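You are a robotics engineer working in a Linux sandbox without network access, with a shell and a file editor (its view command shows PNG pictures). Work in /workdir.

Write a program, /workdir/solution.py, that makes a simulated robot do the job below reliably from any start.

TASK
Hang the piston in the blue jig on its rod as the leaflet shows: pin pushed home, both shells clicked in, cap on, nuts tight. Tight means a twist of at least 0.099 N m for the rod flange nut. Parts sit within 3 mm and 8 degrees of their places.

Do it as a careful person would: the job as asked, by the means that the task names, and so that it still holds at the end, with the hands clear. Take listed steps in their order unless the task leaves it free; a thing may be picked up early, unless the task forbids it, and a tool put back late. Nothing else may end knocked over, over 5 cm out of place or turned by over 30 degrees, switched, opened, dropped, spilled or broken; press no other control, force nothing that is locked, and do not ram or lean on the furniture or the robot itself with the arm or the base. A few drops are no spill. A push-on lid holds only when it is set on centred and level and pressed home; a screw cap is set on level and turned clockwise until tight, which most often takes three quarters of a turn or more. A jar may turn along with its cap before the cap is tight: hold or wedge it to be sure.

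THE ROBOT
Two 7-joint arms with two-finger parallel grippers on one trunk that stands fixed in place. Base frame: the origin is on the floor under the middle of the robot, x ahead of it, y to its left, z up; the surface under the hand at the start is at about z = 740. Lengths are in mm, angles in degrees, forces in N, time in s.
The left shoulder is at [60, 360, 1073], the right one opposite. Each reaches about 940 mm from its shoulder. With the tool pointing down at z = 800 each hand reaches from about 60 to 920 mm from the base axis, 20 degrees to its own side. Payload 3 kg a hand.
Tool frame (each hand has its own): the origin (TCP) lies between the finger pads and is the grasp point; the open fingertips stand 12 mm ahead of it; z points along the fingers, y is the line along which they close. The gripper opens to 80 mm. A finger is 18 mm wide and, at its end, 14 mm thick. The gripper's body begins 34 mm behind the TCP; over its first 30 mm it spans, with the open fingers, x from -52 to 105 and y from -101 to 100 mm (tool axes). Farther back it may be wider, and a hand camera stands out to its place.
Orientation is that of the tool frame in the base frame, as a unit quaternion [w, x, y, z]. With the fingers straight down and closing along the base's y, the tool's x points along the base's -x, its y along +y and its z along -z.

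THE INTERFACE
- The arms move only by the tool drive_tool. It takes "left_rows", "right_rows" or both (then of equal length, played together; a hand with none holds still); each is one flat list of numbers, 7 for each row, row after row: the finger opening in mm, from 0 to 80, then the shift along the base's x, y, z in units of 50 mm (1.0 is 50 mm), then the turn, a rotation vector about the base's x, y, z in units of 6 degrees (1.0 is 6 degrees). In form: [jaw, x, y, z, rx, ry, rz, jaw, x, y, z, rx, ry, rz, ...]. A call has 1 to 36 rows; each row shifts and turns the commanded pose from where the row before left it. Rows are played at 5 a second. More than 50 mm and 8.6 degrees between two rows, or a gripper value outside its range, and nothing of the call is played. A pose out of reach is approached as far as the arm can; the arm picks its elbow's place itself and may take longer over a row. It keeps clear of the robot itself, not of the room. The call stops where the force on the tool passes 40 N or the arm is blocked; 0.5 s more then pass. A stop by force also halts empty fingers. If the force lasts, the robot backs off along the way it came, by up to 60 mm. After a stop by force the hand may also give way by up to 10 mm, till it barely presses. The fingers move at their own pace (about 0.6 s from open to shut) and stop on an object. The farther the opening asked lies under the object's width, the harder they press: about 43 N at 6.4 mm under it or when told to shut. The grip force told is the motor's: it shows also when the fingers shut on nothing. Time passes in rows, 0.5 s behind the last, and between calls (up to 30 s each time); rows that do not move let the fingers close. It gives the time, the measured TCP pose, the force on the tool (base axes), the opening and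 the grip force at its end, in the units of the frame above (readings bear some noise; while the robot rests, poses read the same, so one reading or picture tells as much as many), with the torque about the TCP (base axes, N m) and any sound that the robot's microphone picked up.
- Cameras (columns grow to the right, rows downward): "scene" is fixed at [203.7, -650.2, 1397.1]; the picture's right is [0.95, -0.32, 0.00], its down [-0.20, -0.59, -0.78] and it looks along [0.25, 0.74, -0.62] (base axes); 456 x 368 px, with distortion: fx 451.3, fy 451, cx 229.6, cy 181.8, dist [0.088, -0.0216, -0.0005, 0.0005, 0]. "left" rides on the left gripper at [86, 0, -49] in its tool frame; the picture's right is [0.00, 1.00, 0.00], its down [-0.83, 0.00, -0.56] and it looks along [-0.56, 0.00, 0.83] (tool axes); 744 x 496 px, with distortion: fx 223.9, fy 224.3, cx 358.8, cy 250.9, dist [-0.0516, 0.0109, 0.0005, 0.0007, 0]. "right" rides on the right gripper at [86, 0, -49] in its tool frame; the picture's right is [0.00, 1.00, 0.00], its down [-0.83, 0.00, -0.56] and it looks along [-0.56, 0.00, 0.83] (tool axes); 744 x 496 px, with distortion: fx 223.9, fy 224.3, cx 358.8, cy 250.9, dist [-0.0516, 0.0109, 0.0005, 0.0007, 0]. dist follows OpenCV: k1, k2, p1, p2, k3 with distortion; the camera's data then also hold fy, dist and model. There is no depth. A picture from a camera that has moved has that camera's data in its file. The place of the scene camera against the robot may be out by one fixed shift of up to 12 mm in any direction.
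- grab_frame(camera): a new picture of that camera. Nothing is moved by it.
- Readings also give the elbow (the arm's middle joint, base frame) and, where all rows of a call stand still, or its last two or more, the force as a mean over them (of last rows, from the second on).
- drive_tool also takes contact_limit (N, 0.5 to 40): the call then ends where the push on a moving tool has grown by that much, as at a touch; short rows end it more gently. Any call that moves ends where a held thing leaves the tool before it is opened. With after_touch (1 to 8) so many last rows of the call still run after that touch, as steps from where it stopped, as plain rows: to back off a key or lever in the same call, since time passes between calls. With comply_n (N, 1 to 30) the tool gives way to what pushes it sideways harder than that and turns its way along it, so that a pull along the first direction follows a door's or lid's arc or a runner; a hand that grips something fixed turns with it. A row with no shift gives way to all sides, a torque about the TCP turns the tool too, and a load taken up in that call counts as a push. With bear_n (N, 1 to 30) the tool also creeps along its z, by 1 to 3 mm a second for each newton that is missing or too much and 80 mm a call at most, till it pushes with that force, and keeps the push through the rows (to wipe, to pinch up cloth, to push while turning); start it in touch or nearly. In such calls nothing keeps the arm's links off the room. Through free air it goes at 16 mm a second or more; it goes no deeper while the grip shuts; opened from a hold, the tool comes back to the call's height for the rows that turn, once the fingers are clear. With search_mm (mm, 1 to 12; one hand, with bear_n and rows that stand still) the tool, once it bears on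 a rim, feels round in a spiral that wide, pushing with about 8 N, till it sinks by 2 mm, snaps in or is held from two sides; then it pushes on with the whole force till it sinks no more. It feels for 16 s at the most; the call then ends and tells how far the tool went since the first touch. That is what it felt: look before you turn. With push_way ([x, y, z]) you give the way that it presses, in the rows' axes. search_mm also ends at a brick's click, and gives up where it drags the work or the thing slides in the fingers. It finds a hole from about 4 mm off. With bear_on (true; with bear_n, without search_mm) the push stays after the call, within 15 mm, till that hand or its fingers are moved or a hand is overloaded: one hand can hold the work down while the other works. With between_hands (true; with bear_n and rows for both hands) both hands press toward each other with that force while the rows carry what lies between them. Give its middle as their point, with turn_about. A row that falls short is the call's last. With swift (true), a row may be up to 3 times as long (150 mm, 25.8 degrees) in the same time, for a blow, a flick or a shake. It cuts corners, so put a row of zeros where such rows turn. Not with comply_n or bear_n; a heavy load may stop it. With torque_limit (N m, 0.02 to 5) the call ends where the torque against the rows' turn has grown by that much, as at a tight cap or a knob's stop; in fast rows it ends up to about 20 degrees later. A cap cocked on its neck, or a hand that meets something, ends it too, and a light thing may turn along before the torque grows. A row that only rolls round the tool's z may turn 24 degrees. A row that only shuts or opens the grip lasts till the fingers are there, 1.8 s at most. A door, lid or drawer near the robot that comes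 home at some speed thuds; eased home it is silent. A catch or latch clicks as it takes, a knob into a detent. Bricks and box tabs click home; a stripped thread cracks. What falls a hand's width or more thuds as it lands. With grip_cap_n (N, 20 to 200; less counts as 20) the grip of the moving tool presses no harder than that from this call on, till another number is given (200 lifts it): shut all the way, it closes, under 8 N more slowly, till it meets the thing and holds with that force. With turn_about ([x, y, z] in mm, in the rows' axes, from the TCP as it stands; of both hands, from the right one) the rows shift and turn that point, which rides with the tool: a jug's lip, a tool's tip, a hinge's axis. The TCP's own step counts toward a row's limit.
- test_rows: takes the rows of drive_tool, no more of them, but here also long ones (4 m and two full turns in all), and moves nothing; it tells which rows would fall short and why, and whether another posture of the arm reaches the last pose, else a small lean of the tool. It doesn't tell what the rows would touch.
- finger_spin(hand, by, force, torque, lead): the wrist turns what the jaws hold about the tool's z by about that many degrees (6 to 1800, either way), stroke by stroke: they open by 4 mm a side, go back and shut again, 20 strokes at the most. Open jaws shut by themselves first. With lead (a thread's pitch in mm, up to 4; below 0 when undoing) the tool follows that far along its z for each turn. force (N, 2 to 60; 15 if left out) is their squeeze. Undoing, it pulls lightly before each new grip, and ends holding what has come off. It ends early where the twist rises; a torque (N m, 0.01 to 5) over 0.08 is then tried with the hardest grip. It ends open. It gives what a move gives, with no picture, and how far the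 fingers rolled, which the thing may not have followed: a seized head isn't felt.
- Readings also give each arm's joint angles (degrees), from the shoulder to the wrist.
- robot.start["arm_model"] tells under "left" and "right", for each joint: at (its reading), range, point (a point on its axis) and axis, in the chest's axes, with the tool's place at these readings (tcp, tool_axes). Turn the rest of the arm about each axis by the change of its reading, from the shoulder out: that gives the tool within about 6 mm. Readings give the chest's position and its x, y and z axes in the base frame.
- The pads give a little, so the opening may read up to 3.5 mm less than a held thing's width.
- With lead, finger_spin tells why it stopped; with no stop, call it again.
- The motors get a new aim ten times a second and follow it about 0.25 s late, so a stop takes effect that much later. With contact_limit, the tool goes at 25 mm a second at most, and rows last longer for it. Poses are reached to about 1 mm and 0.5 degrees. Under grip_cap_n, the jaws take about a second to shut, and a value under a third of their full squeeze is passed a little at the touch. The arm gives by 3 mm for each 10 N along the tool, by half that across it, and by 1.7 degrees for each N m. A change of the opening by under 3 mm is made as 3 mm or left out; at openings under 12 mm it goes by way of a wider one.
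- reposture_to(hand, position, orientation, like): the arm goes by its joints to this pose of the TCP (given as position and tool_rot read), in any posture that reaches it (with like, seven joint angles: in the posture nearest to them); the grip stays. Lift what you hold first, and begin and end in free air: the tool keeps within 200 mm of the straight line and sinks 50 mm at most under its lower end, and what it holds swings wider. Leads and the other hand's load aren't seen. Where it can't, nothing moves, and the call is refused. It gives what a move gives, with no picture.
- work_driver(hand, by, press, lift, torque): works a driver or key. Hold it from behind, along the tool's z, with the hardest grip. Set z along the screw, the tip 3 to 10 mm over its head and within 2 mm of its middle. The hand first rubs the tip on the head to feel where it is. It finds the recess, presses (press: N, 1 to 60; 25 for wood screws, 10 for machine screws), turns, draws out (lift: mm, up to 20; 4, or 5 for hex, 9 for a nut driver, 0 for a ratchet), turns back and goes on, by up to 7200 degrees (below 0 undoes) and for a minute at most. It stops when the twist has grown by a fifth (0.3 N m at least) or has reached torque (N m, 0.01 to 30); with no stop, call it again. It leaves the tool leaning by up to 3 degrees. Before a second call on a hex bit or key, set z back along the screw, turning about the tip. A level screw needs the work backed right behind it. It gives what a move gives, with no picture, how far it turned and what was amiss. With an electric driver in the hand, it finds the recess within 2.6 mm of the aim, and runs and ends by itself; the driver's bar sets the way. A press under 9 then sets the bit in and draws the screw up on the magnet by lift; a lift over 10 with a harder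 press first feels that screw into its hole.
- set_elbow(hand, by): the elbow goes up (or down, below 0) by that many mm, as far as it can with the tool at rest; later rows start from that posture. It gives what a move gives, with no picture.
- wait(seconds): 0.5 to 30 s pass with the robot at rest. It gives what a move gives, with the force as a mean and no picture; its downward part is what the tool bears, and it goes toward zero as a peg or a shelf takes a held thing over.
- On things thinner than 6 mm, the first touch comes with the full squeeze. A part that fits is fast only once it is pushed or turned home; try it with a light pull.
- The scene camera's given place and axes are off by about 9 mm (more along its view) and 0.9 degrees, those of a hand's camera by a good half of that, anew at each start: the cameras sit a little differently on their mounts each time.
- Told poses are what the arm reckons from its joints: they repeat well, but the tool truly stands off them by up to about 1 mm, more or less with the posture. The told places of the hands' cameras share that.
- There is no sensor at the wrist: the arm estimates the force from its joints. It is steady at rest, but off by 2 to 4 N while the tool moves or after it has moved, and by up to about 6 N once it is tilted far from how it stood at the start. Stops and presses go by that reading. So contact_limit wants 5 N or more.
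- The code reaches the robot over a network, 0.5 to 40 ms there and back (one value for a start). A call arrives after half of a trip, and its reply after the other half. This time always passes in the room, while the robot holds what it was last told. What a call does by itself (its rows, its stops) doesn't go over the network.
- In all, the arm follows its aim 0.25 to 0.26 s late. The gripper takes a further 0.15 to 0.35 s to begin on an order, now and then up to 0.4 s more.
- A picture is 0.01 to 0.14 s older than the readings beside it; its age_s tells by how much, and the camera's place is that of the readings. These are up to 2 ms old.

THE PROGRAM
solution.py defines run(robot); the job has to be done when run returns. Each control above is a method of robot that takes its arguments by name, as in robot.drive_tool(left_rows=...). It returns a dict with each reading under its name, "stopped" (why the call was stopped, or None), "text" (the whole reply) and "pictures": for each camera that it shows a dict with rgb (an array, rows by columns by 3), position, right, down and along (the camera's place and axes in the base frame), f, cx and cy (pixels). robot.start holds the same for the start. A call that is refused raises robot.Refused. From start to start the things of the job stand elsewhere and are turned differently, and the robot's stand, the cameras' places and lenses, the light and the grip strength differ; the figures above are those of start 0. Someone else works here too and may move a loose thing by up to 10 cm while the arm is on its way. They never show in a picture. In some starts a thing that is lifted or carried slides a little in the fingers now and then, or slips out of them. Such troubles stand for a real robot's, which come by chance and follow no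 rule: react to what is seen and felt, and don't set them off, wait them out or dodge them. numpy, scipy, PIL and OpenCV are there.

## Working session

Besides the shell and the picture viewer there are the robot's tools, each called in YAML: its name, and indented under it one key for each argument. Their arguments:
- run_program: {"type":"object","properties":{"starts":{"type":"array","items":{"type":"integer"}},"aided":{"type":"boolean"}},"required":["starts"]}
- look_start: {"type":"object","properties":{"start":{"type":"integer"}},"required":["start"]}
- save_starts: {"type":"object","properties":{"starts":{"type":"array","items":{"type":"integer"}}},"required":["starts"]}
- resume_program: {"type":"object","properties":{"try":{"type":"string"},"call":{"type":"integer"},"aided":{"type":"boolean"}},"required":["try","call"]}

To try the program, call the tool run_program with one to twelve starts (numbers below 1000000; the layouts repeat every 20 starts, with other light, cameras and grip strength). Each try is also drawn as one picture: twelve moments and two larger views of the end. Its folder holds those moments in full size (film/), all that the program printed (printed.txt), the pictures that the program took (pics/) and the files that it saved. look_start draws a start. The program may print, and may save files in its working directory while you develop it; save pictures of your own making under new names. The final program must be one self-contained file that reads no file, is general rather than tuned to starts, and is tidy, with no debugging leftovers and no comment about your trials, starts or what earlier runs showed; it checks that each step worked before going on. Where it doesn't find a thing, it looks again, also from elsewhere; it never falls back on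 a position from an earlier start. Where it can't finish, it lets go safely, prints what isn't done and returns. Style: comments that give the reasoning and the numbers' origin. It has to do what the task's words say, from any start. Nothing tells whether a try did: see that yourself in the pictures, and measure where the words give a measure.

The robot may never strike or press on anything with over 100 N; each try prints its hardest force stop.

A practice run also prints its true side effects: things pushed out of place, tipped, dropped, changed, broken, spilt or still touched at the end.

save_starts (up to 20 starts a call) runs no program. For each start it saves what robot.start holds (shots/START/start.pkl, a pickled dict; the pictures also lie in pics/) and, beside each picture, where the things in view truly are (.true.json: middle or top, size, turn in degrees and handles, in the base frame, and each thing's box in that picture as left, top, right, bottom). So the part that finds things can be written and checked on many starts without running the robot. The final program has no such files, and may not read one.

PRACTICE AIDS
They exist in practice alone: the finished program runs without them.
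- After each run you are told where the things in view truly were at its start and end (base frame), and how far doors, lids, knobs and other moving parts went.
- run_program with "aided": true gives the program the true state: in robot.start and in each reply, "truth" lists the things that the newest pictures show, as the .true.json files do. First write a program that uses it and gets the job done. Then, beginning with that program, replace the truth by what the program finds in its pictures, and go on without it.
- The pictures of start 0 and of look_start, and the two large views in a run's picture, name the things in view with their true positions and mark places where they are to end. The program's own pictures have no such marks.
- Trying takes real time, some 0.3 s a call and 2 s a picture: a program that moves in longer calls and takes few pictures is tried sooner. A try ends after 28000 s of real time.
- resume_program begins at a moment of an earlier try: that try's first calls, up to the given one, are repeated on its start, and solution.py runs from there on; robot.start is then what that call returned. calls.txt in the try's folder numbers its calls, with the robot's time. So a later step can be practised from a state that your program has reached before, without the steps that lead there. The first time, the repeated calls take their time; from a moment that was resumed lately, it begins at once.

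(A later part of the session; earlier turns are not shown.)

```bash
cd /workdir && ls src dev && wc -l src/*.py && cat src/a_geom.py src/b_models.py
```

```text
dev:
ba.py
c0.npy
cal.py
cal0.pkl
cal1.pkl
common.py
e1.py
e10.py
e11.py
e12.py
e13.py
e14.py
e15.py
e16.py
e17.py
e2.py
e20.py
e21.py
e22.py
e23.py
e24.py
e25.py
e26.py
e3.py
e4.py
e5.py
e6.py
e7.py
e8.py
e9.py
ed.py
held.pkl
jig.pkl
l.py
l.sh
lay.py
layouts.json
lg.sh
lib0.py
lib1.py
m2.sh
m_brd.py
m_jig.py
m_rod.py
meas.py
mk.sh
mock.py
mos.png
mos.py
o1.py
show.py
snap.py
src_bak1
src_bak2
src_old
t_ag.py
t_bias.py
t_cal.py
t_cal2.py
t_find.py
t_held.py
t_held2.py
t_held3.py
t_ik.py
t_kind.py
t_leaf.py
t_loc.py
t_mos.py
t_pad.py
t_pad2.py
t_pad3.py
t_pad4.py
t_parts.py
t_pick.py
t_pin.py
t_rank.py
t_set.py
t_shell.py
v.png
v1.png
v2.png
v3.png
wr.py
wrap.py

src:
a_geom.py
b_models.py
c_kin.py
d_vision.py
e_kinds.py
f_scene.py
g_arm.py
h_hands.py
i_job.py
   261 src/a_geom.py
   112 src/b_models.py
   155 src/c_kin.py
   354 src/d_vision.py
   156 src/e_kinds.py
   184 src/f_scene.py
   121 src/g_arm.py
   447 src/h_hands.py
   381 src/i_job.py
  2171 total
"""Hang the piston that stands in the blue jig on its connecting rod.

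The leaflet's order: rod into the piston, pin in from the robot's side, copper shell into the
rod, silver shell into the cap, cap onto the studs, two flange nuts.

Everything is found with the hand cameras, by matching the edges of small solid models. A part
that does not lie in a way from which it can be fitted, as at the start or after a slip, is
turned over on the bench till it does. Lengths are in mm, angles in degrees, forces in N.
"""

from collections import namedtuple
from copy import copy
from functools import cached_property
from itertools import islice, product

import cv2
import numpy as np
from scipy import ndimage
from scipy.spatial import cKDTree
from scipy.spatial.transform import Rotation

# ---------------------------------------------------------------------------------------------
# Poses, as 4 x 4 matrices
# ---------------------------------------------------------------------------------------------


def turn(vector):
    return Rotation.from_rotvec(np.radians(np.asarray(vector, float))).as_matrix()


def turn_of(T):
    return np.degrees(Rotation.from_matrix(T[..., :3, :3]).as_rotvec())


def pose(p=(0, 0, 0), R=np.eye(3)):
    T = np.eye(4)
    T[:3, :3], T[:3, 3] = R[:3, :3], p
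    return T


def shift(x, y, z):
    return pose((x, y, z))


def rx(a):
    return pose(R=turn((a, 0, 0)))


def ry(a):
    return pose(R=turn((0, a, 0)))


def rz(a):
    return pose(R=turn((0, 0, a)))


def squared(M):
    """The rotation nearest to a matrix of rounded axes."""
    u, _, v = np.linalg.svd(np.asarray(M, float))
    return u @ v


inv = np.linalg.inv


def apply(T, P):
    return np.asarray(P, float) @ T[:3, :3].T + T[:3, 3]


def apply_all(Ts, P):
    """The points P under each of the poses Ts."""
    return P @ Ts[:, :3, :3].transpose(0, 2, 1) + Ts[:, None, :3, 3]


def norm(v):
    return np.linalg.norm(v, axis=-1)


def unit(v):
    return np.asarray(v, float) / np.maximum(norm(v), 1e-9)[..., None]


def angle(u, v):
    return float(np.degrees(np.arccos(np.clip(unit(u) @ unit(v), -1, 1))))


def gap(A, B):
    """Distance and angle between two poses."""
    return float(norm(A[:3, 3] - B[:3, 3])), float(norm(turn_of(inv(A) @ B)))


def between(A, B, step=12.0, swing=5.0):
    """Poses along the straight, evenly turning way from A to B, without A."""
    distance, turned = gap(A, B)
    count = int(np.ceil(max(distance / step, turned / swing, 1)))
    d, w = B[:3, 3] - A[:3, 3], turn_of(B @ inv(A))
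    return np.array([pose(A[:3, 3] + s * d, turn(s * w) @ A[:3, :3])
                     for s in np.arange(1, count + 1) / count])


# ---------------------------------------------------------------------------------------------
# Solids: unions of prisms, with their edges, their skin and an exact test of what they hide
# ---------------------------------------------------------------------------------------------


def arc(r, a0, a1, n, centre=(0, 0)):
    a = np.radians(np.linspace(a0, a1, n))
    return np.c_[r * np.cos(a), r * np.sin(a)] + centre


def circle(r, centre=(0, 0), n=24):
    return arc(r, 0, 360, n + 1, centre)[:-1]


def rect(u0, u1, v0, v1):
    return np.array([[u0, v0], [u1, v0], [u1, v1], [u0, v1]], float)


def mirrored(half):
    """A closed outline from its half at u >= 0."""
    half = np.asarray(half, float)
    other = half[::-1] * (-1, 1)
    return np.vstack([half, other[np.abs(other[:, 0]) > 1e-6]])


def spaced(lo, hi, step):
    """Numbers from lo to hi, both included, at most step apart."""
    return np.linspace(lo, hi, int(np.ceil(norm(np.atleast_1d(hi - lo)) / step)) + 1)


class Prism:
    """Closed flat loops (an outline, then holes) drawn along one axis from lo to hi.

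    The loops' coordinates are (y, z) along x, (x, z) along y and (x, y) along z. A prism that
    is not drawn has no edges to match; it still hides things and is in the way. A floor is one
    on which parts may lie.
    """

    def __init__(self, axis, lo, hi, *loops, drawn=True, floor=False):
        self.axis, self.lo, self.hi, self.loops = axis, lo, hi, loops
        self.drawn, self.floor = drawn, floor
        self.plane = [i for i in range(3) if i != axis]
        self.a = np.vstack(loops).astype(float)
        self.b = np.vstack([np.roll(loop, -1, 0) for loop in loops]).astype(float)
        self.before = np.vstack([np.roll(loop, 1, 0) for loop in loops]).astype(float)

    def lift(self, flat, level):
        P = np.empty((len(flat), 3))
        P[:, self.plane], P[:, self.axis] = flat, level
        return P

    def moved(self, d):
        return Prism(self.axis, self.lo + d[self.axis], self.hi + d[self.axis],
                     *[loop + d[self.plane] for loop in self.loops], drawn=self.drawn)

    def faces(self):
        """The corners of the two end faces, and of all the side faces."""
        lo, hi = (self.lift(self.a, level) for level in (self.lo, self.hi))
        sides = np.stack([lo, self.lift(self.b, self.lo), self.lift(self.b, self.hi), hi], 1)
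        return np.stack([lo, hi])[:, :len(self.loops[0])], sides

    def edges(self):
        """Ends of all edges, and the normals of the two faces at a smooth one (else zeros)."""
        n1, n2 = (unit(d[:, ::-1] * (1, -1)) for d in (self.a - self.before, self.b - self.a))
        smooth = ((n1 * n2).sum(1) > np.cos(np.radians(24)))[:, None]
        none = np.zeros((2 * len(self.a), 3))
        lo, hi = self.lift(self.a, self.lo), self.lift(self.a, self.hi)
        return (np.vstack([lo, hi, lo]),
                np.vstack([self.lift(self.b, self.lo), self.lift(self.b, self.hi), hi]),
                np.vstack([none, self.lift(n1 * smooth, 0)]),
                np.vstack([none, self.lift(n2 * smooth, 0)]))

    def skin(self, step):
        """Points about step apart all over the prism."""
        rim = np.vstack([spaced(a, b, step)[:-1] for a, b in zip(self.a, self.b)])
        grid = np.meshgrid(*[spaced(u.min(), u.max(), step) for u in self.a.T])
        grid = np.stack(grid, -1).reshape(-1, 2)
        face = grid[self.contains(grid)]
        return np.vstack([self.lift(rim, level) for level in spaced(self.lo, self.hi, step)]
                         + [self.lift(face, level) for level in (self.lo, self.hi)])

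    def contains(self, flat):
        a, b = self.a, self.b
        u, v = flat[:, :1], flat[:, 1:]
        spans = (a[:, 1] > v) != (b[:, 1] > v)
        at = a[:, 0] + (v - a[:, 1]) * (b[:, 0] - a[:, 0]) / (b[:, 1] - a[:, 1] + 1e-12)
        return (spans & (at > u)).sum(1) % 2 == 1

    def blocks(self, P, eye):
        """Which of the straight lines from the points P to the eye pass through the prism."""
        d = eye - P
        d = np.where(np.abs(d) < 1e-9, 1e-9, d)
        box = [self.lift(self.a.min(0)[None], self.lo), self.lift(self.a.max(0)[None], self.hi)]
        ta, tb = (box[0] - P) / d, (box[1] - P) / d
        t0 = np.maximum(np.minimum(ta, tb).max(1) - 1e-6, 0)
        t1 = np.minimum(np.maximum(ta, tb).min(1) + 1e-6, 1)
        out = t0 < t1
        i = np.flatnonzero(out)
        if len(i):
            s = (P[i] + d[i] * t0[i, None])[:, self.plane]
            r = (d[i] * (t1 - t0)[i, None])[:, self.plane]
            e, w = self.b - self.a, self.a - s[:, None]
            det = r[:, :1] * e[:, 1] - r[:, 1:] * e[:, 0] + 1e-15
            on_ray = (w[..., 0] * e[:, 1] - w[..., 1] * e[:, 0]) / det
            on_edge = (w[..., 0] * r[:, 1:] - w[..., 1] * r[:, :1]) / det
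            crosses = (on_ray > 0) & (on_ray < 1) & (on_edge >= 0) & (on_edge <= 1)
            out[i] = crosses.any(1) | self.contains(s)
        return out


class Solid:
    """Prisms, and perhaps bare lines (pairs of ends) that are matched besides their edges."""

    def __init__(self, *prisms, lines=(), grain=5.0):
        self.prisms, self.grain = prisms, grain
        self.lines = np.array(lines, float).reshape(-1, 2, 3)
        a, b = self.lines.transpose(1, 0, 2)
        parts = [p.edges() for p in prisms if p.drawn] + [(a, b, 0 * a, 0 * a)]
        self.a, self.b, self.n1, self.n2 = (np.vstack(x) for x in zip(*parts))

    @cached_property
    def skin(self):
        return np.vstack([p.skin(self.grain) for p in self.prisms])

    @cached_property
    def middle(self):
        return (self.a.min(0) + self.a.max(0)) / 2

    def joined(self, other, d=(0, 0, 0)):
        """This solid with another one, whose origin comes to lie at d."""
        d = np.array(d, float)
        return Solid(*self.prisms, *[p.moved(d) for p in other.prisms], grain=self.grain,
                     lines=np.vstack([self.lines, other.lines + d]))

    def grounded(self, T):
        """The pose with T's turn in which the solid stands on z = 0, its middle over the origin."""
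        x, y, _ = apply(T, self.middle)
        return shift(-x, -y, -apply(T, self.skin)[:, 2].min()) @ T

    def hides(self, P, eye):
        """P and the eye in the solid's own frame; a point on its surface does not hide itself."""
        P = P + 0.5 * unit(eye - P)
        out = np.zeros(len(P), bool)
        for prism in self.prisms:
            i = np.flatnonzero(~out)
            out[i] = prism.blocks(P[i], eye)
        return out

    def outline(self, eye, step, phase=0.5):
        """Points step apart on the edges that are seen from the eye, and the edges' directions."""
        view = eye - self.a
        shown = (self.n1 * view).sum(1) * (self.n2 * view).sum(1) <= 0
        length = norm(self.b - self.a) * shown
        ends = np.cumsum(length)
        s = np.arange(step * phase, ends[-1], step)
        i = np.searchsorted(ends, s)
        along = unit(self.b[i] - self.a[i])
        P = self.b[i] - along * (ends[i] - s)[:, None]
        # An edge that points at the eye is only a dot in the picture.
        keep = ~self.hides(P, eye) & (np.abs((along * unit(eye - P)).sum(1)) < 0.96)
        return P[keep], along[keep]


# ---------------------------------------------------------------------------------------------
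# The things of the job. Their sizes were measured in close pictures from several sides.
# In each part's frame x runs along its bore and z points up as it is fitted.
# ---------------------------------------------------------------------------------------------

BORE_HEIGHT = 43.0      # the piston's pin bore over the bench
ROD_LENGTH = 112.0      # small end to big end, centre to centre
SADDLE = 22.5           # radius of the big end's bore, and of the shells' backs
LINING = 20.4           # a shell's inner radius
STUD_Y, STUD_LENGTH = 30.0, 38.5
CAP_HEIGHT, NUT_HEIGHT, PIN_LENGTH = 28.0, 12.0, 56.0
BOSS_FACE = 30.0        # from the piston's axis to the outer faces of its bosses


def jig_solid():
    """Origin on the bench under the piston's axis."""
    post = np.array([[39.7, 10], [49, 10], [49, 151.8], [43, 151.8], [39.7, 147.7]])
    bolts = [Prism(2, 10, 13, circle(5, (x, y), 8), drawn=False)
             for x in (-45, 45) for y in (-55, 55)]
    return Solid(Prism(2, 1.5, 10, rect(-55.1, 55.1, -65.1, 65.1), floor=True),
                 Prism(0, -8, 8, post), Prism(0, -8, 8, post * (-1, 1)),
                 Prism(2, 10, 18, circle(38.3, n=20), drawn=False), *bolts, grain=7)


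def piston_solid():
    """Crown down; origin in the middle of the pin bore."""
    boss = np.vstack([arc(14.3, 0, 180, 11), [[-16, -15], [16, -15]]]), circle(9.2, n=20)
    skirt = np.vstack([arc(36, 44.3, 135.7, 9), arc(32.3, 135.7, 44.3, 9)])
    webs = [Prism(2, -15, 14, rect(x - 1.5, x + 1.5, y - 6, y + 6), drawn=False)
            for x in (-23.5, 23.5) for y in (-20, 20)]
    return Solid(Prism(0, 12, BOSS_FACE, *boss), Prism(0, -BOSS_FACE, -12, *boss),
                 Prism(2, -15, 23, skirt), Prism(2, -15, 23, -skirt),
                 Prism(2, -31, -14.5, circle(36, n=20), drawn=False), *webs, grain=7)


def rod_solid():
    """Origin in the small end."""
    top = ROD_LENGTH
    fork = mirrored(np.vstack([arc(SADDLE, -90, 0, 7, (0, top)), [
        [38.5, top], [38.5, top - 20], [21.3, top - 26.7], [11.3, top - 42]]]))
    flange = np.array([[11.3, top - 42], [8.1, 11], [5.6, 12.3], [8.8, top - 42]])
    web = mirrored([[10, top - 42], [7, 11.5]])
    studs = [Prism(2, top, top + STUD_LENGTH - 1, circle(3.8, (0, y), 16))
             for y in (-STUD_Y, STUD_Y)]
    return Solid(Prism(0, -11, 11, fork), Prism(0, -10.7, 10.7, circle(13.5), circle(9.3)),
                 Prism(0, -7, 7, flange), Prism(0, -7, 7, flange * (-1, 1)),
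                 Prism(0, -2, 2, web, drawn=False), *studs, grain=7)


def cap_solid():
    """Origin in the middle of its joint face."""
    side = mirrored(np.vstack([arc(SADDLE, 90, 0, 7), [[38.5, 0], [38.5, CAP_HEIGHT]]]))
    rims = [np.c_[circle(4.7, (0, y), 16), np.full(16, z)]
            for y in (-STUD_Y, STUD_Y) for z in (0, CAP_HEIGHT)]
    return Solid(Prism(0, -11, 11, side), grain=6,
                 lines=np.vstack([np.stack([rim, np.roll(rim, 1, 0)], 1) for rim in rims]))


def board_solid():
    """Origin on the bench under its middle; two V cradles at its -y end, pin rails at +y."""
    wedge = np.array([[4, 8], [26, 8], [26, 22]])
    cradles = [Prism(0, x - 5, x + 5, wedge * (s, 1) + (-35, 0))
               for x in (-22, 22) for s in (-1, 1)]
    rails = [Prism(2, 8, 11, rect(-15, 15, y - 1, y + 1), drawn=False, floor=True)
             for y in (33, 47)]
    return Solid(Prism(2, 0.5, 8, rect(-40, 40, -75, 75), floor=True), *cradles, *rails, grain=7)


def leaflet_solid():
    """Origin on the bench under its foot. Its rim and the frame printed in it are matched."""
    rim = np.array([[151, -210, 265], [0, -210, 3], [0, 210, 3], [151, 210, 265]])
    printed = np.array([[139, -203, 244], [3.5, -203, 9], [3.5, 203, 9], [139, 203, 244]])
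    stand = Prism(1, -209, 209, np.array([[1, 0], [190, 0], [160, 265], [153, 265]]), drawn=False)
    return Solid(stand, grain=20,
                 lines=np.vstack([np.stack([c[:-1], c[1:]], 1) for c in (rim, printed)]))


def shell_solid(side):
    """Origin on its axis, hollow side up (side 1) or down. Its ends stop 2 degrees short."""
    wall = np.vstack([arc(SADDLE - 0.1, -178, -2, 13), arc(LINING, -2, -178, 13)])
    return Solid(Prism(0, -9, 9, wall * side))


JIG, PISTON, ROD, CAP = jig_solid(), piston_solid(), rod_solid(), cap_solid()
BOARD, LEAFLET, SHELL = board_solid(), leaflet_solid(), shell_solid(1)
PIN_ON_BOARD = shift(0, 40, 17)
TRAY = Solid(Prism(2, 0, 30, rect(-55, 55, -60, 60), rect(-52, 52, -57, 57)), grain=10)
# The next work place along the bench, seen from the jig: another leaflet and another jig.
NEIGHBOUR = Solid(Prism(2, 0, 270, rect(200, 420, -800, -405), drawn=False),
                  Prism(2, 0, 140, rect(-100, 200, -700, -530), drawn=False), grain=30)
PIN = Solid(Prism(0, -27.7, 27.7, circle(8.9), circle(5.3)), grain=7)
# A nut's origin is in the middle of its flange's face; the flats that face y are 13 mm apart.
NUT = Solid(Prism(2, 1.5, NUT_HEIGHT, circle(7.4, n=6), circle(3.7, n=16)),
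            Prism(2, 0, 1.5, circle(7.6, n=16), circle(3.7, n=16)), grain=6)


def hand_solid(opening):
    """The fingers and the front of the gripper in the tool frame, as things that hide others."""
    finger = np.array([[-0.5, 10], [14.5, 10], [15, -7], [26.5, -22], [26.5, -34], [8.5, -34],
                       [8.5, -20], [14, -19], [7, -7], [-0.5, -7]]) + (opening / 2, 0)
    return Solid(*[Prism(0, -9.5, 9.5, finger * (s, 1), drawn=False) for s in (-1, 1)],
                 Prism(2, -60, -33, rect(-25, 25, -104, 104), drawn=False))


def pad_solid(opening):
    """The sharp borders of the dark finger pads, in the tool frame."""
    far, toe = (-8.45, 7.9, -5.8), (7.5, 9.45, 10.15)
    lines = np.array([(far, (8.45, 8.05, -5.6)), (far, (-8.45, 0.5, -5.8)),
                      (toe, (8.45, 9.15, -5.6)), (toe, (7.5, 0.5, 10.15))]) + (0, opening / 2, 0)
    return Solid(lines=np.vstack([lines, lines * (1, -1, 1)]))
```

```bash
cd /workdir && cat src/c_kin.py src/d_vision.py
```

```text
# ---------------------------------------------------------------------------------------------
# Arm kinematics, from the arm model that the robot gives at the start
# ---------------------------------------------------------------------------------------------


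class Chain:
    """Forward and inverse kinematics of one arm, for many postures at once."""

    def __init__(self, model, chest):
        self.at = np.array(model["at"], float)
        self.lo, self.hi = np.array(model["range"], float).T
        self.points = apply(chest, model["point"])
        self.axes = unit(np.array(model["axis"], float)) @ chest[:3, :3].T
        self.tool = chest @ pose(model["tcp"], squared(np.array(model["tool_axes"]).T))
        self.cross = np.cross(np.eye(3), self.axes[:, None])

    def forward(self, q):
        """Tool poses, and each joint's point and axis, for postures q (n x 7)."""
        a = np.radians(q - self.at)[:, :, None, None]
        turns = np.eye(3) + np.sin(a) * self.cross + (1 - np.cos(a)) * (self.cross @ self.cross)
        R, p = np.tile(np.eye(3), (len(q), 1, 1)), np.zeros((len(q), 3))
        points, axes = np.empty((2, len(q), 7, 3))
        for j in range(7):
            points[:, j], axes[:, j] = R @ self.points[j] + p, R @ self.axes[j]
            R = R @ turns[:, j]
            p = points[:, j] - R @ self.points[j]
        T = np.tile(np.eye(4), (len(q), 1, 1))
        T[:, :3, :3], T[:, :3, 3] = R @ self.tool[:3, :3], R @ self.tool[:3, 3] + p
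        return T, points, axes

    def strain(self, q):
        """How awkward postures are, and its slope: joints near their ends, a straight wrist."""
        u = (2 * q - self.lo - self.hi) / (self.hi - self.lo)
        straight = np.exp(-(q[:, 5] / 20) ** 2)
        cost = (u ** 8).sum(1) * 2 + 0.4 * (u[:, [0, 2, 4]] ** 2).sum(1) + straight
        slope = 16 * u ** 7
        slope[:, [0, 2, 4]] += 0.8 * u[:, [0, 2, 4]]
        slope *= 2 / (self.hi - self.lo)
        slope[:, 5] -= straight * q[:, 5] / 200
        return cost, slope

    def inverse(self, goals, q, rounds=45, ease=True):
        """Postures for the tool poses, from the seeds q, and which of them get there."""
        q = np.array(q, float)
        for k in range(rounds + 1):
            T, points, axes = self.forward(q)
            spin = Rotation.from_matrix(goals[:, :3, :3] @ T[:, :3, :3].transpose(0, 2, 1))
            # 300 mm of shift weigh as much as one radian: about the length of a link.
            miss = np.c_[(goals[:, :3, 3] - T[:, :3, 3]) / 300, spin.as_rotvec()]
            if k == rounds:
                return q, norm(miss) < 0.004
            Jt = np.concatenate([np.cross(axes, T[:, None, :3, 3] - points) / 300, axes], 2)
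            J = Jt.transpose(0, 2, 1)
            free = np.zeros_like(q)
            if ease and k < rounds - 6:
                free = np.clip(-25 * self.strain(q)[1], -0.15, 0.15)
            rest = miss[..., None] - J @ free[..., None]
            step = (Jt @ np.linalg.solve(J @ Jt + 0.002 * np.eye(6), rest))[..., 0] + free
            step /= np.maximum(1, np.abs(step).max(1, keepdims=True) / 0.4)
            q = np.clip(q + np.degrees(step), self.lo + 5, self.hi - 5)

    def reach(self, goals):
        """The easiest posture for each tool pose, and its strain (inf where none gets there)."""
        # The elbow upright or swung either way, and the last joint in either half of its range.
        seeds = np.array([[j1, 10, j3, 120, j5, 50, j7] for j7 in (-130, 30)
                          for j1, j3, j5 in ((15, 0, 0), (50, -40, 50), (10, 30, -80))], float)
        q, there = self.inverse(np.repeat(goals, len(seeds), 0), np.tile(seeds, (len(goals), 1)))
        cost = self.strain(q)[0]
        cost[~there | (cost > 1.5)] = np.inf    # beyond that the joints leave no room to work
        best = np.arange(len(goals)) * len(seeds) + cost.reshape(-1, len(seeds)).argmin(1)
        return q[best], cost[best]

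    def course(self, q0, q1):
        """Postures from q0 to q1 with the TCP on a straight line.

        They lie so close that the TCP strays by under 15 mm on the joints' way between them.
        """
        first, middle, last = self.forward(np.linspace(q0, q1, 3))[0][:, :3, 3]
        stray = norm(middle - (first + last) / 2)
        q = np.linspace(q0, q1, 2 + int(max(np.abs(q1 - q0).max() / 80, np.sqrt(stray / 15))))
        tools = self.forward(q)[0]
        tools[:, :3, 3] = np.linspace(tools[0, :3, 3], tools[-1, :3, 3], len(q))
        on_line, there = self.inverse(tools, q, 20, ease=False)
        return np.where(there[:, None], on_line, q)

    def balls(self, q):
        """Centres and radii of balls that cover the forearm and the wrist."""
        T, points, axes = self.forward(q)
        elbow, wrist, tcp, back = points[:, 3], points[:, 4], T[:, :3, 3], -T[:, :3, 2]
        centres = [wrist + s * (elbow - wrist) for s in (0, 0.2, 0.4, 0.7, 1)]
        # The forearm holds the wrist by a plate, on the side that faces the other arm at the start.
        centres += [centre - 72 * np.sign(self.points[0, 1]) * axes[:, 5] for centre in centres[:2]]
        centres += [tcp + d * back for d in (130, 170, 210, 250)]
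        return np.stack(centres, 1), np.array([55, 55, 60, 65, 75, 56, 50] + [50] * 4)


# ---------------------------------------------------------------------------------------------
# Room for the hand
# ---------------------------------------------------------------------------------------------

# The half of the hand at y >= 0 as boxes in the tool frame: a finger in three pieces (y from its
# pad), the gripper's body, the box on its back and the camera on its stalk.
HAND_LO = np.array([[-9, 0, -6], [-9.5, 6, -15], [-10.5, 9, -34],
                    [-25, 0, -135], [-52, 0, -95], [25, 0, -90]])
HAND_HI = np.array([[9, 14.4, 12.2], [9.5, 21, -6], [10.5, 26, -15],
                    [25, 104, -34], [-25, 18, -42], [107, 25, -35]])
IS_FINGER = np.array([1, 1, 1, 0, 0, 0])
SPARE = 4.5 * (1 - IS_FINGER)       # the body is measured less well than the fingers
FAR = 40.0                          # clearances are not told apart beyond this


def hand_boxes(count, shut, opened):
    """The hand's boxes with the fingers anywhere between two openings, for `count` poses."""
    lo, hi = (np.tile(corner, (count, 1, 1)) for corner in (HAND_LO, HAND_HI))
    lo[..., 1] += np.outer(np.broadcast_to(shut, count) / 2, IS_FINGER)
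    hi[..., 1] += np.outer(np.broadcast_to(opened, count) / 2, IS_FINGER)
    return lo, hi


def hand_height(tools, opened):
    """The z of the hand's lowest point at each tool pose."""
    lo, hi = hand_boxes(len(tools), 0, opened)
    up = tools[:, None, 2, :3].copy()
    up[..., 1] = -np.abs(up[..., 1])
    return (tools[:, None, 2, 3] + np.minimum(up * lo, up * hi).sum(2) - SPARE).min(1)


class Room:
    """What is in the way at one moment: a cloud of points, and all that is under a floor."""

    def __init__(self, floor, bodies):
        self.floor = floor
        self.points = np.vstack([apply(b.T, b.solid.skin) for b in bodies] + [[0, 0, -1000]])
        self.tree = cKDTree(self.points)

    def for_hand(self, tools, shut, opened, swept=0.0):
        """The hand's distance from the points at each pose, and over `swept` mm back along z."""
        lo, hi = hand_boxes(len(tools), shut, opened)
        lo[..., 2] -= swept
        clear = np.full(len(tools), FAR)
        for i, tool in enumerate(tools):
            centre = apply(tool, (0, 0, -70 - swept / 2))
            near = self.tree.query_ball_point(centre, 125 + FAR + swept / 2)
            if near:
                P = (self.points[near] - tool[:3, 3]) @ tool[:3, :3]
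                P[:, 1] = np.abs(P[:, 1])
                out = np.maximum(np.maximum(lo[i, :, None] - P, P - hi[i, :, None]), 0)
                clear[i] = min(FAR, (np.sqrt((out * out).sum(2).min(1)) - SPARE).min())
        return clear

    def for_balls(self, centres, radii=0.0):
        """Clearance of each set of balls (or points) from the points and the floor."""
        distance = self.tree.query(centres, distance_upper_bound=FAR + np.max(radii))[0]
        return np.minimum((np.minimum(distance, centres[..., 2] - self.floor) - radii).min(-1), FAR)


# ---------------------------------------------------------------------------------------------
# Pictures, and fitting the solids' edges to them
# ---------------------------------------------------------------------------------------------


class Body:
    """A pose to be fitted, with the solid that shows it.

    The prior says how far it is expected from where it starts: three shifts and three turns in
    the axes `frame`, about the point `pivot` of the solid. With no prior it stays as it is.
    A held body's pose is in the tool's frame.
    """

    def __init__(self, solid, T, prior=None, frame=np.eye(3), pivot=(0, 0, 0), held=False):
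        self.solid, self.T, self.home, self.held = solid, T.copy(), T.copy(), held
        self.prior = None if prior is None else np.array(prior, float)
        self.frame, self.pivot = frame[:3, :3], np.array(pivot, float)
        self.score = 0.0

    def placed(self, view):
        return view.tool @ self.T if self.held else self.T

    def again(self, nudge=np.zeros(6)):
        """A copy to be fitted anew from where this one has got to, or from a step beside."""
        body = Body(self.solid, self.T, self.prior, self.frame, self.pivot, self.held)
        body.step(np.asarray(nudge, float))
        body.home = body.T
        return body

    def offset(self):
        moved = apply(self.T, self.pivot) - apply(self.home, self.pivot)
        return np.r_[moved @ self.frame, turn_of(self.T @ inv(self.home)) @ self.frame]

    def step(self, d):
        centre = apply(self.T, self.pivot)
        change = pose(centre + self.frame @ d[:3], turn(self.frame @ d[3:])) @ pose(-centre)
        self.T = change @ self.T


def doubled(v):
    """Flat vectors at twice their angle, and with their length squared."""
    x, y = v[..., 0], v[..., 1]
    return np.stack([x * x - y * y, 2 * x * y], -1)


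def told_camera(picture):
    axes = np.array([picture[k] for k in ("right", "down", "along")], float).T
    return pose(picture["position"], squared(axes))


class View:
    """One picture of a hand camera. The mount (a Body) holds that camera's error."""

    def __init__(self, picture, tool, opening, mount):
        self.told, self.tool, self.opening, self.mount = told_camera(picture), tool, opening, mount
        self.focal = np.array([picture["f"], picture.get("fy", picture["f"])])
        self.middle = np.array([picture["cx"], picture["cy"]])
        self.dist = np.array(picture.get("dist", np.zeros(5)), float)
        rgb = picture["rgb"].astype(np.float32)
        # A common brightness, so that one scale of edge strength serves every exposure.
        self.rgb = cv2.GaussianBlur(rgb * (125 / max(np.percentile(rgb, 75), 30)), (0, 0), 0.6)
        self.size = np.array(rgb.shape[1::-1])
        self.hand = Body(hand_solid(opening), np.eye(4), held=True)
        # Each pixel's edge as a vector at twice its angle: the two sides of a thin wall add up,
        # and speckles cancel. Its length goes from 0 for grain (slope 1) to 1 (slope over 10).
        slopes = [cv2.Sobel(self.rgb, cv2.CV_32F, *d, scale=1 / 8) for d in ((1, 0), (0, 1))]
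        edges = doubled(np.stack(slopes, -1)).sum(2)
        self.edges = edges / (norm(edges) + 25)[..., None]

    @property
    def camera(self):
        return self.told @ self.mount.T

    def adrift(self, body, spread):
        """This view with a mount of its own, which may shift by `spread` across the body's ray.

        Along the ray it may shift by 2% more: blur makes things look larger or smaller by that.
        """
        ray = apply(inv(self.told) @ body.placed(self), body.solid.middle)
        across = unit(np.cross((0, 1, 0), ray))
        view = copy(self)
        view.mount = Body(None, self.mount.T, (spread, spread, spread + 0.02 * norm(ray), *[0.01] * 3),
                          np.c_[across, np.cross(unit(ray), across), unit(ray)])
        return view

    def pixels(self, X):
        """Where points in the camera's frame appear."""
        z = np.maximum(X[..., 2], 1e-3)
        x, y = np.clip(X[..., 0] / z, -3, 3), np.clip(X[..., 1] / z, -3, 3)
        k1, k2, p1, p2, k3 = self.dist
        r = x * x + y * y
        g = 1 + r * (k1 + r * (k2 + r * k3))
        bent = np.stack([x * g + 2 * p1 * x * y + p2 * (r + 2 * x * x),
                         y * g + p1 * (r + 2 * y * y) + 2 * p2 * x * y], -1)
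        return bent * self.focal + self.middle

    def project(self, P):
        return self.pixels(apply(inv(self.camera), P))

    def inside(self, uv, margin=5):
        return ((uv > margin) & (uv < self.size - 1 - margin)).all(-1)

    def sample(self, uv, image=None):
        u, v = (np.atleast_2d(uv[..., k]).astype(np.float32) for k in (0, 1))
        return cv2.remap(self.rgb if image is None else image, u, v, cv2.INTER_LINEAR)

    def shows(self, P, screens):
        """Which of the points (base frame) are in the picture and behind none of the screens."""
        keep = self.inside(self.project(P))
        for screen in screens:
            i, back = np.flatnonzero(keep), inv(screen.placed(self))
            keep[i] = ~screen.solid.hides(apply(back, P[i]), apply(back, self.camera[:3, 3]))
        return keep

    def uncovered(self, screens):
        """A mask that is 0 where the picture shows the hand or one of the screens, else 1."""
        mask = np.ones(self.rgb.shape[:2], np.uint8)
        share = np.arange(4)[:, None] / 4      # the lens bends long edges, so they are cut up
        for screen in (*screens, self.hand):
            to_camera = inv(self.camera) @ screen.placed(self)
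            for faces in (f for p in screen.solid.prisms if not p.floor for f in p.faces()):
                X = apply(to_camera, faces)
                X = X[X[..., 2].min(1) > 5, :, None]
                for face in self.pixels(X + share * (np.roll(X, -1, 1) - X)):
                    cv2.fillPoly(mask, [face.reshape(-1, 2).round().astype(np.int32)], 0)
        return cv2.erode(mask, np.ones((5, 5), np.uint8), borderValue=0).astype(np.float32)

    def edge_near(self, uv, normal, reach):
        """Offset along the normal and strength of the likeliest edge within reach pixels."""
        at = np.arange(-reach - 1, reach + 1.01, 0.5)
        line = uv[:, None] + at[:, None] * normal[:, None]
        aside = (normal[:, ::-1] * (1, -1))[:, None]
        profile = sum(self.sample(line + k * aside) for k in (-1, 0, 1)) / 3
        slope = norm(profile[:, 2:] - profile[:, :-2])
        left, mid, right = slope[:, :-2], slope[:, 1:-1], slope[:, 2:]
        merit = ((mid > left) & (mid >= right)) * np.sqrt(mid) * np.exp(-(at[2:-2] / reach) ** 2)
        best = np.arange(len(uv)), merit.argmax(1)
        a, b, c = left[best], mid[best], right[best]
        offset = at[2:-2][best[1]] + 0.25 * (a - c) / np.minimum(a - 2 * b + c, -1e-6)
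        return np.clip(offset, -reach, reach), b * (merit[best] > 0)


def edge_points(body, view, others, spacing=1.8):
    """Points of the body's edges that the view should show: own place, pixel and normal there."""
    T, solid = body.placed(view), body.solid
    eye = apply(inv(T), view.camera[:3, 3])
    P, along = solid.outline(eye, spacing * norm(eye - solid.middle) / view.focal[0])
    screens = [b for b in others if b is not body] + [view.hand] * bool(solid.prisms)
    keep = view.shows(apply(T, P), screens)
    P, along = P[keep], along[keep]
    uv = view.project(apply(T, P))
    return P, uv, unit(view.project(apply(T, P + 0.1 * along)) - uv)[:, ::-1] * (1, -1)


def match_edges(body, view, others, reach):
    """Edge points of the body, the picture's edges nearest to them, normals and weights."""
    P, uv, normal = edge_points(body, view, others)
    if len(P) < 3:
        return None
    offset, strength = view.edge_near(uv, normal, reach)
    found = uv + normal * offset[:, None]
    parallel = np.clip((unit(view.sample(found, view.edges)[0]) * doubled(normal)).sum(1), 0, 1)
    # Grain gives slopes of about 2 a pixel; from 14 on an edge counts in full.
    return P, found, normal, np.clip((strength - 2.5) / 11.5, 0, 1) * np.sqrt(parallel)


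def agreement(body, views, screens, masks=None):
    """How well the pictures show the body's edges: 0.4 to 0.7 if it is there, else under 0.4.

    Edges that cross the body's own count against it. Where a mask is 0 nothing counts for it.
    """
    total, count = 0.0, 20      # a handful of points may lie on edges by chance
    for k, view in enumerate(views):
        _, uv, normal = edge_points(body, view, screens)
        if len(uv):
            along = (view.sample(uv, view.edges)[0] * doubled(normal)).sum(1)
            total += along @ view.sample(uv, masks[k])[0] if masks else along.sum()
            count += len(uv)
    return float(total / count)


def fit(bodies, views, reaches=(5, 3, 2, 1.5), screens=(), mounts=(), masks=None):
    """Move the bodies (and camera mounts) till their edges lie on the pictures' edges.

    Leaves each body's agreement with the pictures in its score. Returns the first body.
    """
    free = [b for b in (*bodies, *mounts) if b.prior is not None]
    slot = {id(b): slice(6 * k, 6 * k + 6) for k, b in enumerate(free)}
    for reach in reaches:
        matches = [(b, v, m) for b in bodies for v in views
                   for m in [match_edges(b, v, (*bodies, *screens), reach)] if m]
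        for _ in range(3):
            H, g = np.zeros((6 * len(free),) * 2), np.zeros(6 * len(free))
            for b, v, (P, uv, normal, weight) in matches:
                T, camera = b.placed(v), v.camera
                W = apply(T, P)
                X = apply(inv(camera), W)
                now = v.pixels(X)
                miss = ((now - uv) * normal).sum(1)
                slope = np.stack([((v.pixels(X + d) - now) * normal).sum(1)
                                  for d in np.eye(3) * 0.05], 1) / 0.05
                J = np.zeros((len(P), len(g)))
                if id(b) in slot:
                    world = slope @ camera[:3, :3].T
                    axes = v.tool[:3, :3] @ b.frame if b.held else b.frame
                    lever = np.radians(np.cross(W - apply(T, b.pivot), world))
                    J[:, slot[id(b)]] = np.c_[world @ axes, lever @ axes]
                if id(v.mount) in slot:
                    axes = v.mount.T[:3, :3].T @ v.mount.frame
                    lever = np.radians(np.cross(X, slope))
                    J[:, slot[id(v.mount)]] = -np.c_[slope @ axes, lever @ axes]
                # Neighbouring points err together, so each counts as if good to 3 pixels only.
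                w = weight / 9 / (1 + (miss / (0.3 * reach)) ** 2)
                H += (J.T * w) @ J
                g += J.T @ (w * miss)
            for b in free:
                s = slot[id(b)]
                H[s, s] += np.diag(b.prior ** -2)
                g[s] += b.offset() / b.prior ** 2
            change = np.linalg.solve(H, -g)
            for b in free:
                b.step(change[slot[id(b)]])
    for b in bodies:
        b.score = agreement(b, views, (*bodies, *screens), masks)
    return bodies[0]


def settle(body, views, screens, masks=None, reaches=(4, 2.5, 1.5)):
    """Fit one body. Of a few near pictures the last counts most: the hand goes on from there."""
    if len(views) > 3:
        return fit([body], views, reaches, screens, masks=masks)
    views = [view.adrift(body, 0.4 if view is views[-1] else 0.9) for view in views]
    return fit([body], views, reaches, screens, [view.mount for view in views], masks)


def refit(body, views, screens, nudges=(), masks=None):
    """Fit the body anew. Starts that are nudged off it, either way, win only if clearly better."""
    same = settle(body.again(), views, screens, masks)
    others = [settle(body.again(sign * np.array(nudge)), views, screens, masks, (6, 4, 2.5, 1.5))
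              for nudge in nudges for sign in (1, -1)]
    return max([same, *others], key=lambda b: b.score + 0.03 * (b is same))


def hemisphere(count):
    """Evenly spread directions with z >= 0 (a golden spiral)."""
    z, a = (np.arange(count) + 0.5) / count, np.arange(count) * 2.39996
    return np.c_[np.sqrt(1 - z * z) * np.cos(a), np.sqrt(1 - z * z) * np.sin(a), z]


class Search:
    """Looks for one solid in a patch of the room (centre, half sizes in x and y).

    The pictures' edges are carried into grids at several heights over the bench, or over the
    floors that lie on it. An edge that truly lies at a grid's height falls on the same cells
    from all sides, so the solid is found by sliding its edge points over these grids.
    """

    # Edge directions are rounded to these: level ones every 15 degrees, and sloping ones.
    DIRECTIONS = np.vstack([np.c_[arc(1, 0, 165, 12), np.zeros(12)], hemisphere(36)[8:]])

    def __init__(self, solid, views, masks, centre, half, cell, floors=()):
        self.solid, self.views, self.cell, self.layers, self.tensors = solid, views, cell, {}, {}
        self.shape = (2 * np.array(half) / cell).astype(int) + 1
        # The solid's middle lies in the patch; its edges may stand out of it by this many cells.
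        self.margin = int(norm(solid.a - solid.middle).max() / cell) + 2
        size = self.shape + 2 * self.margin
        self.grid = np.stack([*(np.indices(size) - self.margin) * cell, np.zeros(size)], -1)
        self.grid += np.asarray(centre, float) - (*half, 0)
        cells = self.grid.reshape(-1, 3)
        for body, prism in ((b, p) for b in floors for p in b.solid.prisms if p.floor):
            cells[prism.contains(apply(inv(body.T), cells)[:, :2]), 2] = centre[2] + prism.hi
        self.images = []
        for view, clear in zip(views, masks):
            # Edges are widened to half a cell, or they would fall between the cells.
            blur = 0.45 * cell * view.focal[0] / norm(view.camera[:3, 3] - centre)
            edges = cv2.GaussianBlur(view.edges * clear[..., None], (0, 0), blur)
            self.images.append(np.dstack([edges, clear]))

    def tensor(self, level):
        """Q for each cell, such that d Q d says how well an edge along d is seen there."""
        if level not in self.tensors:
            total, count = 0, 0
            for view, image in zip(self.views, self.images):
                X = apply(inv(view.camera) @ shift(0, 0, level * self.cell), self.grid)
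                X = X.astype(np.float32)
                c, s, clear = np.moveaxis(view.sample(view.pixels(X), image), -1, 0)
                x, y = (X[..., k] / np.maximum(X[..., 2], 1) for k in (0, 1))
                # Near pictures count more: they show finer detail.
                weight = (X[..., 2] > 20) / (1 + (X * X).sum(-1) / 350 ** 2)
                c, s = (k * weight / np.sqrt(1 + x * x + y * y) for k in (c, s))
                xz, yz, zz = c * x + s * y, s * x - c * y, c * (y * y - x * x) - 2 * s * x * y
                R = view.camera[:3, :3].astype(np.float32)
                total += np.stack([-c, -s, xz, -s, c, yz, xz, yz, zz], -1) @ np.kron(R, R).T
                count += weight * clear
            # A place that hardly any picture shows gets little evidence.
            self.tensors[level] = total / (count + 0.1 * len(self.views))[..., None]
        return self.tensors[level]

    def layer(self, level, k):
        if (level, k) not in self.layers:
            d = self.DIRECTIONS[k]
            self.layers[level, k] = self.tensor(level) @ np.outer(d, d).ravel().astype(np.float32)
        return self.layers[level, k]

    def places(self, rest, yaws, count=3, lifts=(0,), points=70):
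        """The best (strength, pose) with the solid lying as in `rest`, or `lifts` cells higher."""
        rest = shift(*-apply(rest, self.solid.middle)[:2], 0) @ rest
        # The template holds what is seen from above and from four sides, 30 degrees off.
        eyes = apply(inv(rest), np.vstack([[0, 0, 400], np.c_[circle(200, n=4), [350] * 4]]))
        step = 10 * len(self.solid.outline(eyes[1], 2.0)[0]) / points
        P, along = map(np.vstack, zip(*[self.solid.outline(eye, step, (k + 0.5) / 5)
                                        for k, eye in enumerate(eyes)]))
        best, which = np.full(self.shape, -99, np.float32), np.zeros(self.shape, int)
        poses, (w, h) = [], self.shape
        for yaw in yaws:
            T = rz(yaw) @ rest
            cells = np.round(apply(T, P) / self.cell).astype(int) + (self.margin, self.margin, 0)
            kinds = np.abs(along @ T[:3, :3].T @ self.DIRECTIONS.T).argmax(1)
            for lift in lifts:
                score = np.zeros(self.shape, np.float32)
                for (i, j, level), k in zip(cells.tolist(), kinds.tolist()):
                    score += self.layer(level + lift, k)[i:i + w, j:j + h]
                np.putmask(which, score > best, len(poses))
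                np.maximum(best, score, out=best)
                poses.append(shift(0, 0, lift * self.cell) @ T)
        peaks = np.argwhere(best == ndimage.maximum_filter(best, 7))
        peaks = peaks[np.argsort(-best[tuple(peaks.T)])[:count]]
        patch = self.grid[self.margin:, self.margin:]
        return [(float(best[i, j]) / len(P), pose(patch[i, j]) @ poses[which[i, j]])
                for i, j in peaks]


def mount_from_pads(view):
    """The camera's shift on its mount (up to 20 mm) under which the finger pads lie on edges."""
    to_camera = inv(view.told) @ view.tool
    P, along = pad_solid(view.opening).outline(inv(to_camera)[:3, 3], 2.0)
    X = apply(to_camera, P)
    wanted = -doubled(unit(view.pixels(apply(to_camera, P + 0.1 * along)) - view.pixels(X)))
    edges = cv2.GaussianBlur(view.edges, (0, 0), 0.8)
    across = np.arange(-16, 17)
    shifts = np.stack(np.meshgrid(across, across, np.arange(-20, 21, 1.5)), -1).reshape(-1, 3)
    merit = (view.sample(view.pixels(X - shifts[:, None]), edges) * wanted).sum((1, 2))
    return pose(shifts[merit.argmax()])


def warmth(shell, views, screens):
    """How much redder than blue a shell's faces look: copper 0.25 to 0.4, silver under 0.1."""
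    wall = np.vstack([arc(r, -160, -20, 9) for r in (SADDLE, LINING)])
    P = apply(shell.T, np.c_[np.zeros(len(wall)), wall])
    seen = [v.sample(v.project(P))[0][v.shows(P, [shell, v.hand, *screens])] for v in views]
    rgb = np.vstack(seen)
    return float(np.median((rgb[:, 0] - rgb[:, 2]) / (rgb.sum(1) + 20))) if len(rgb) else 0.0
```

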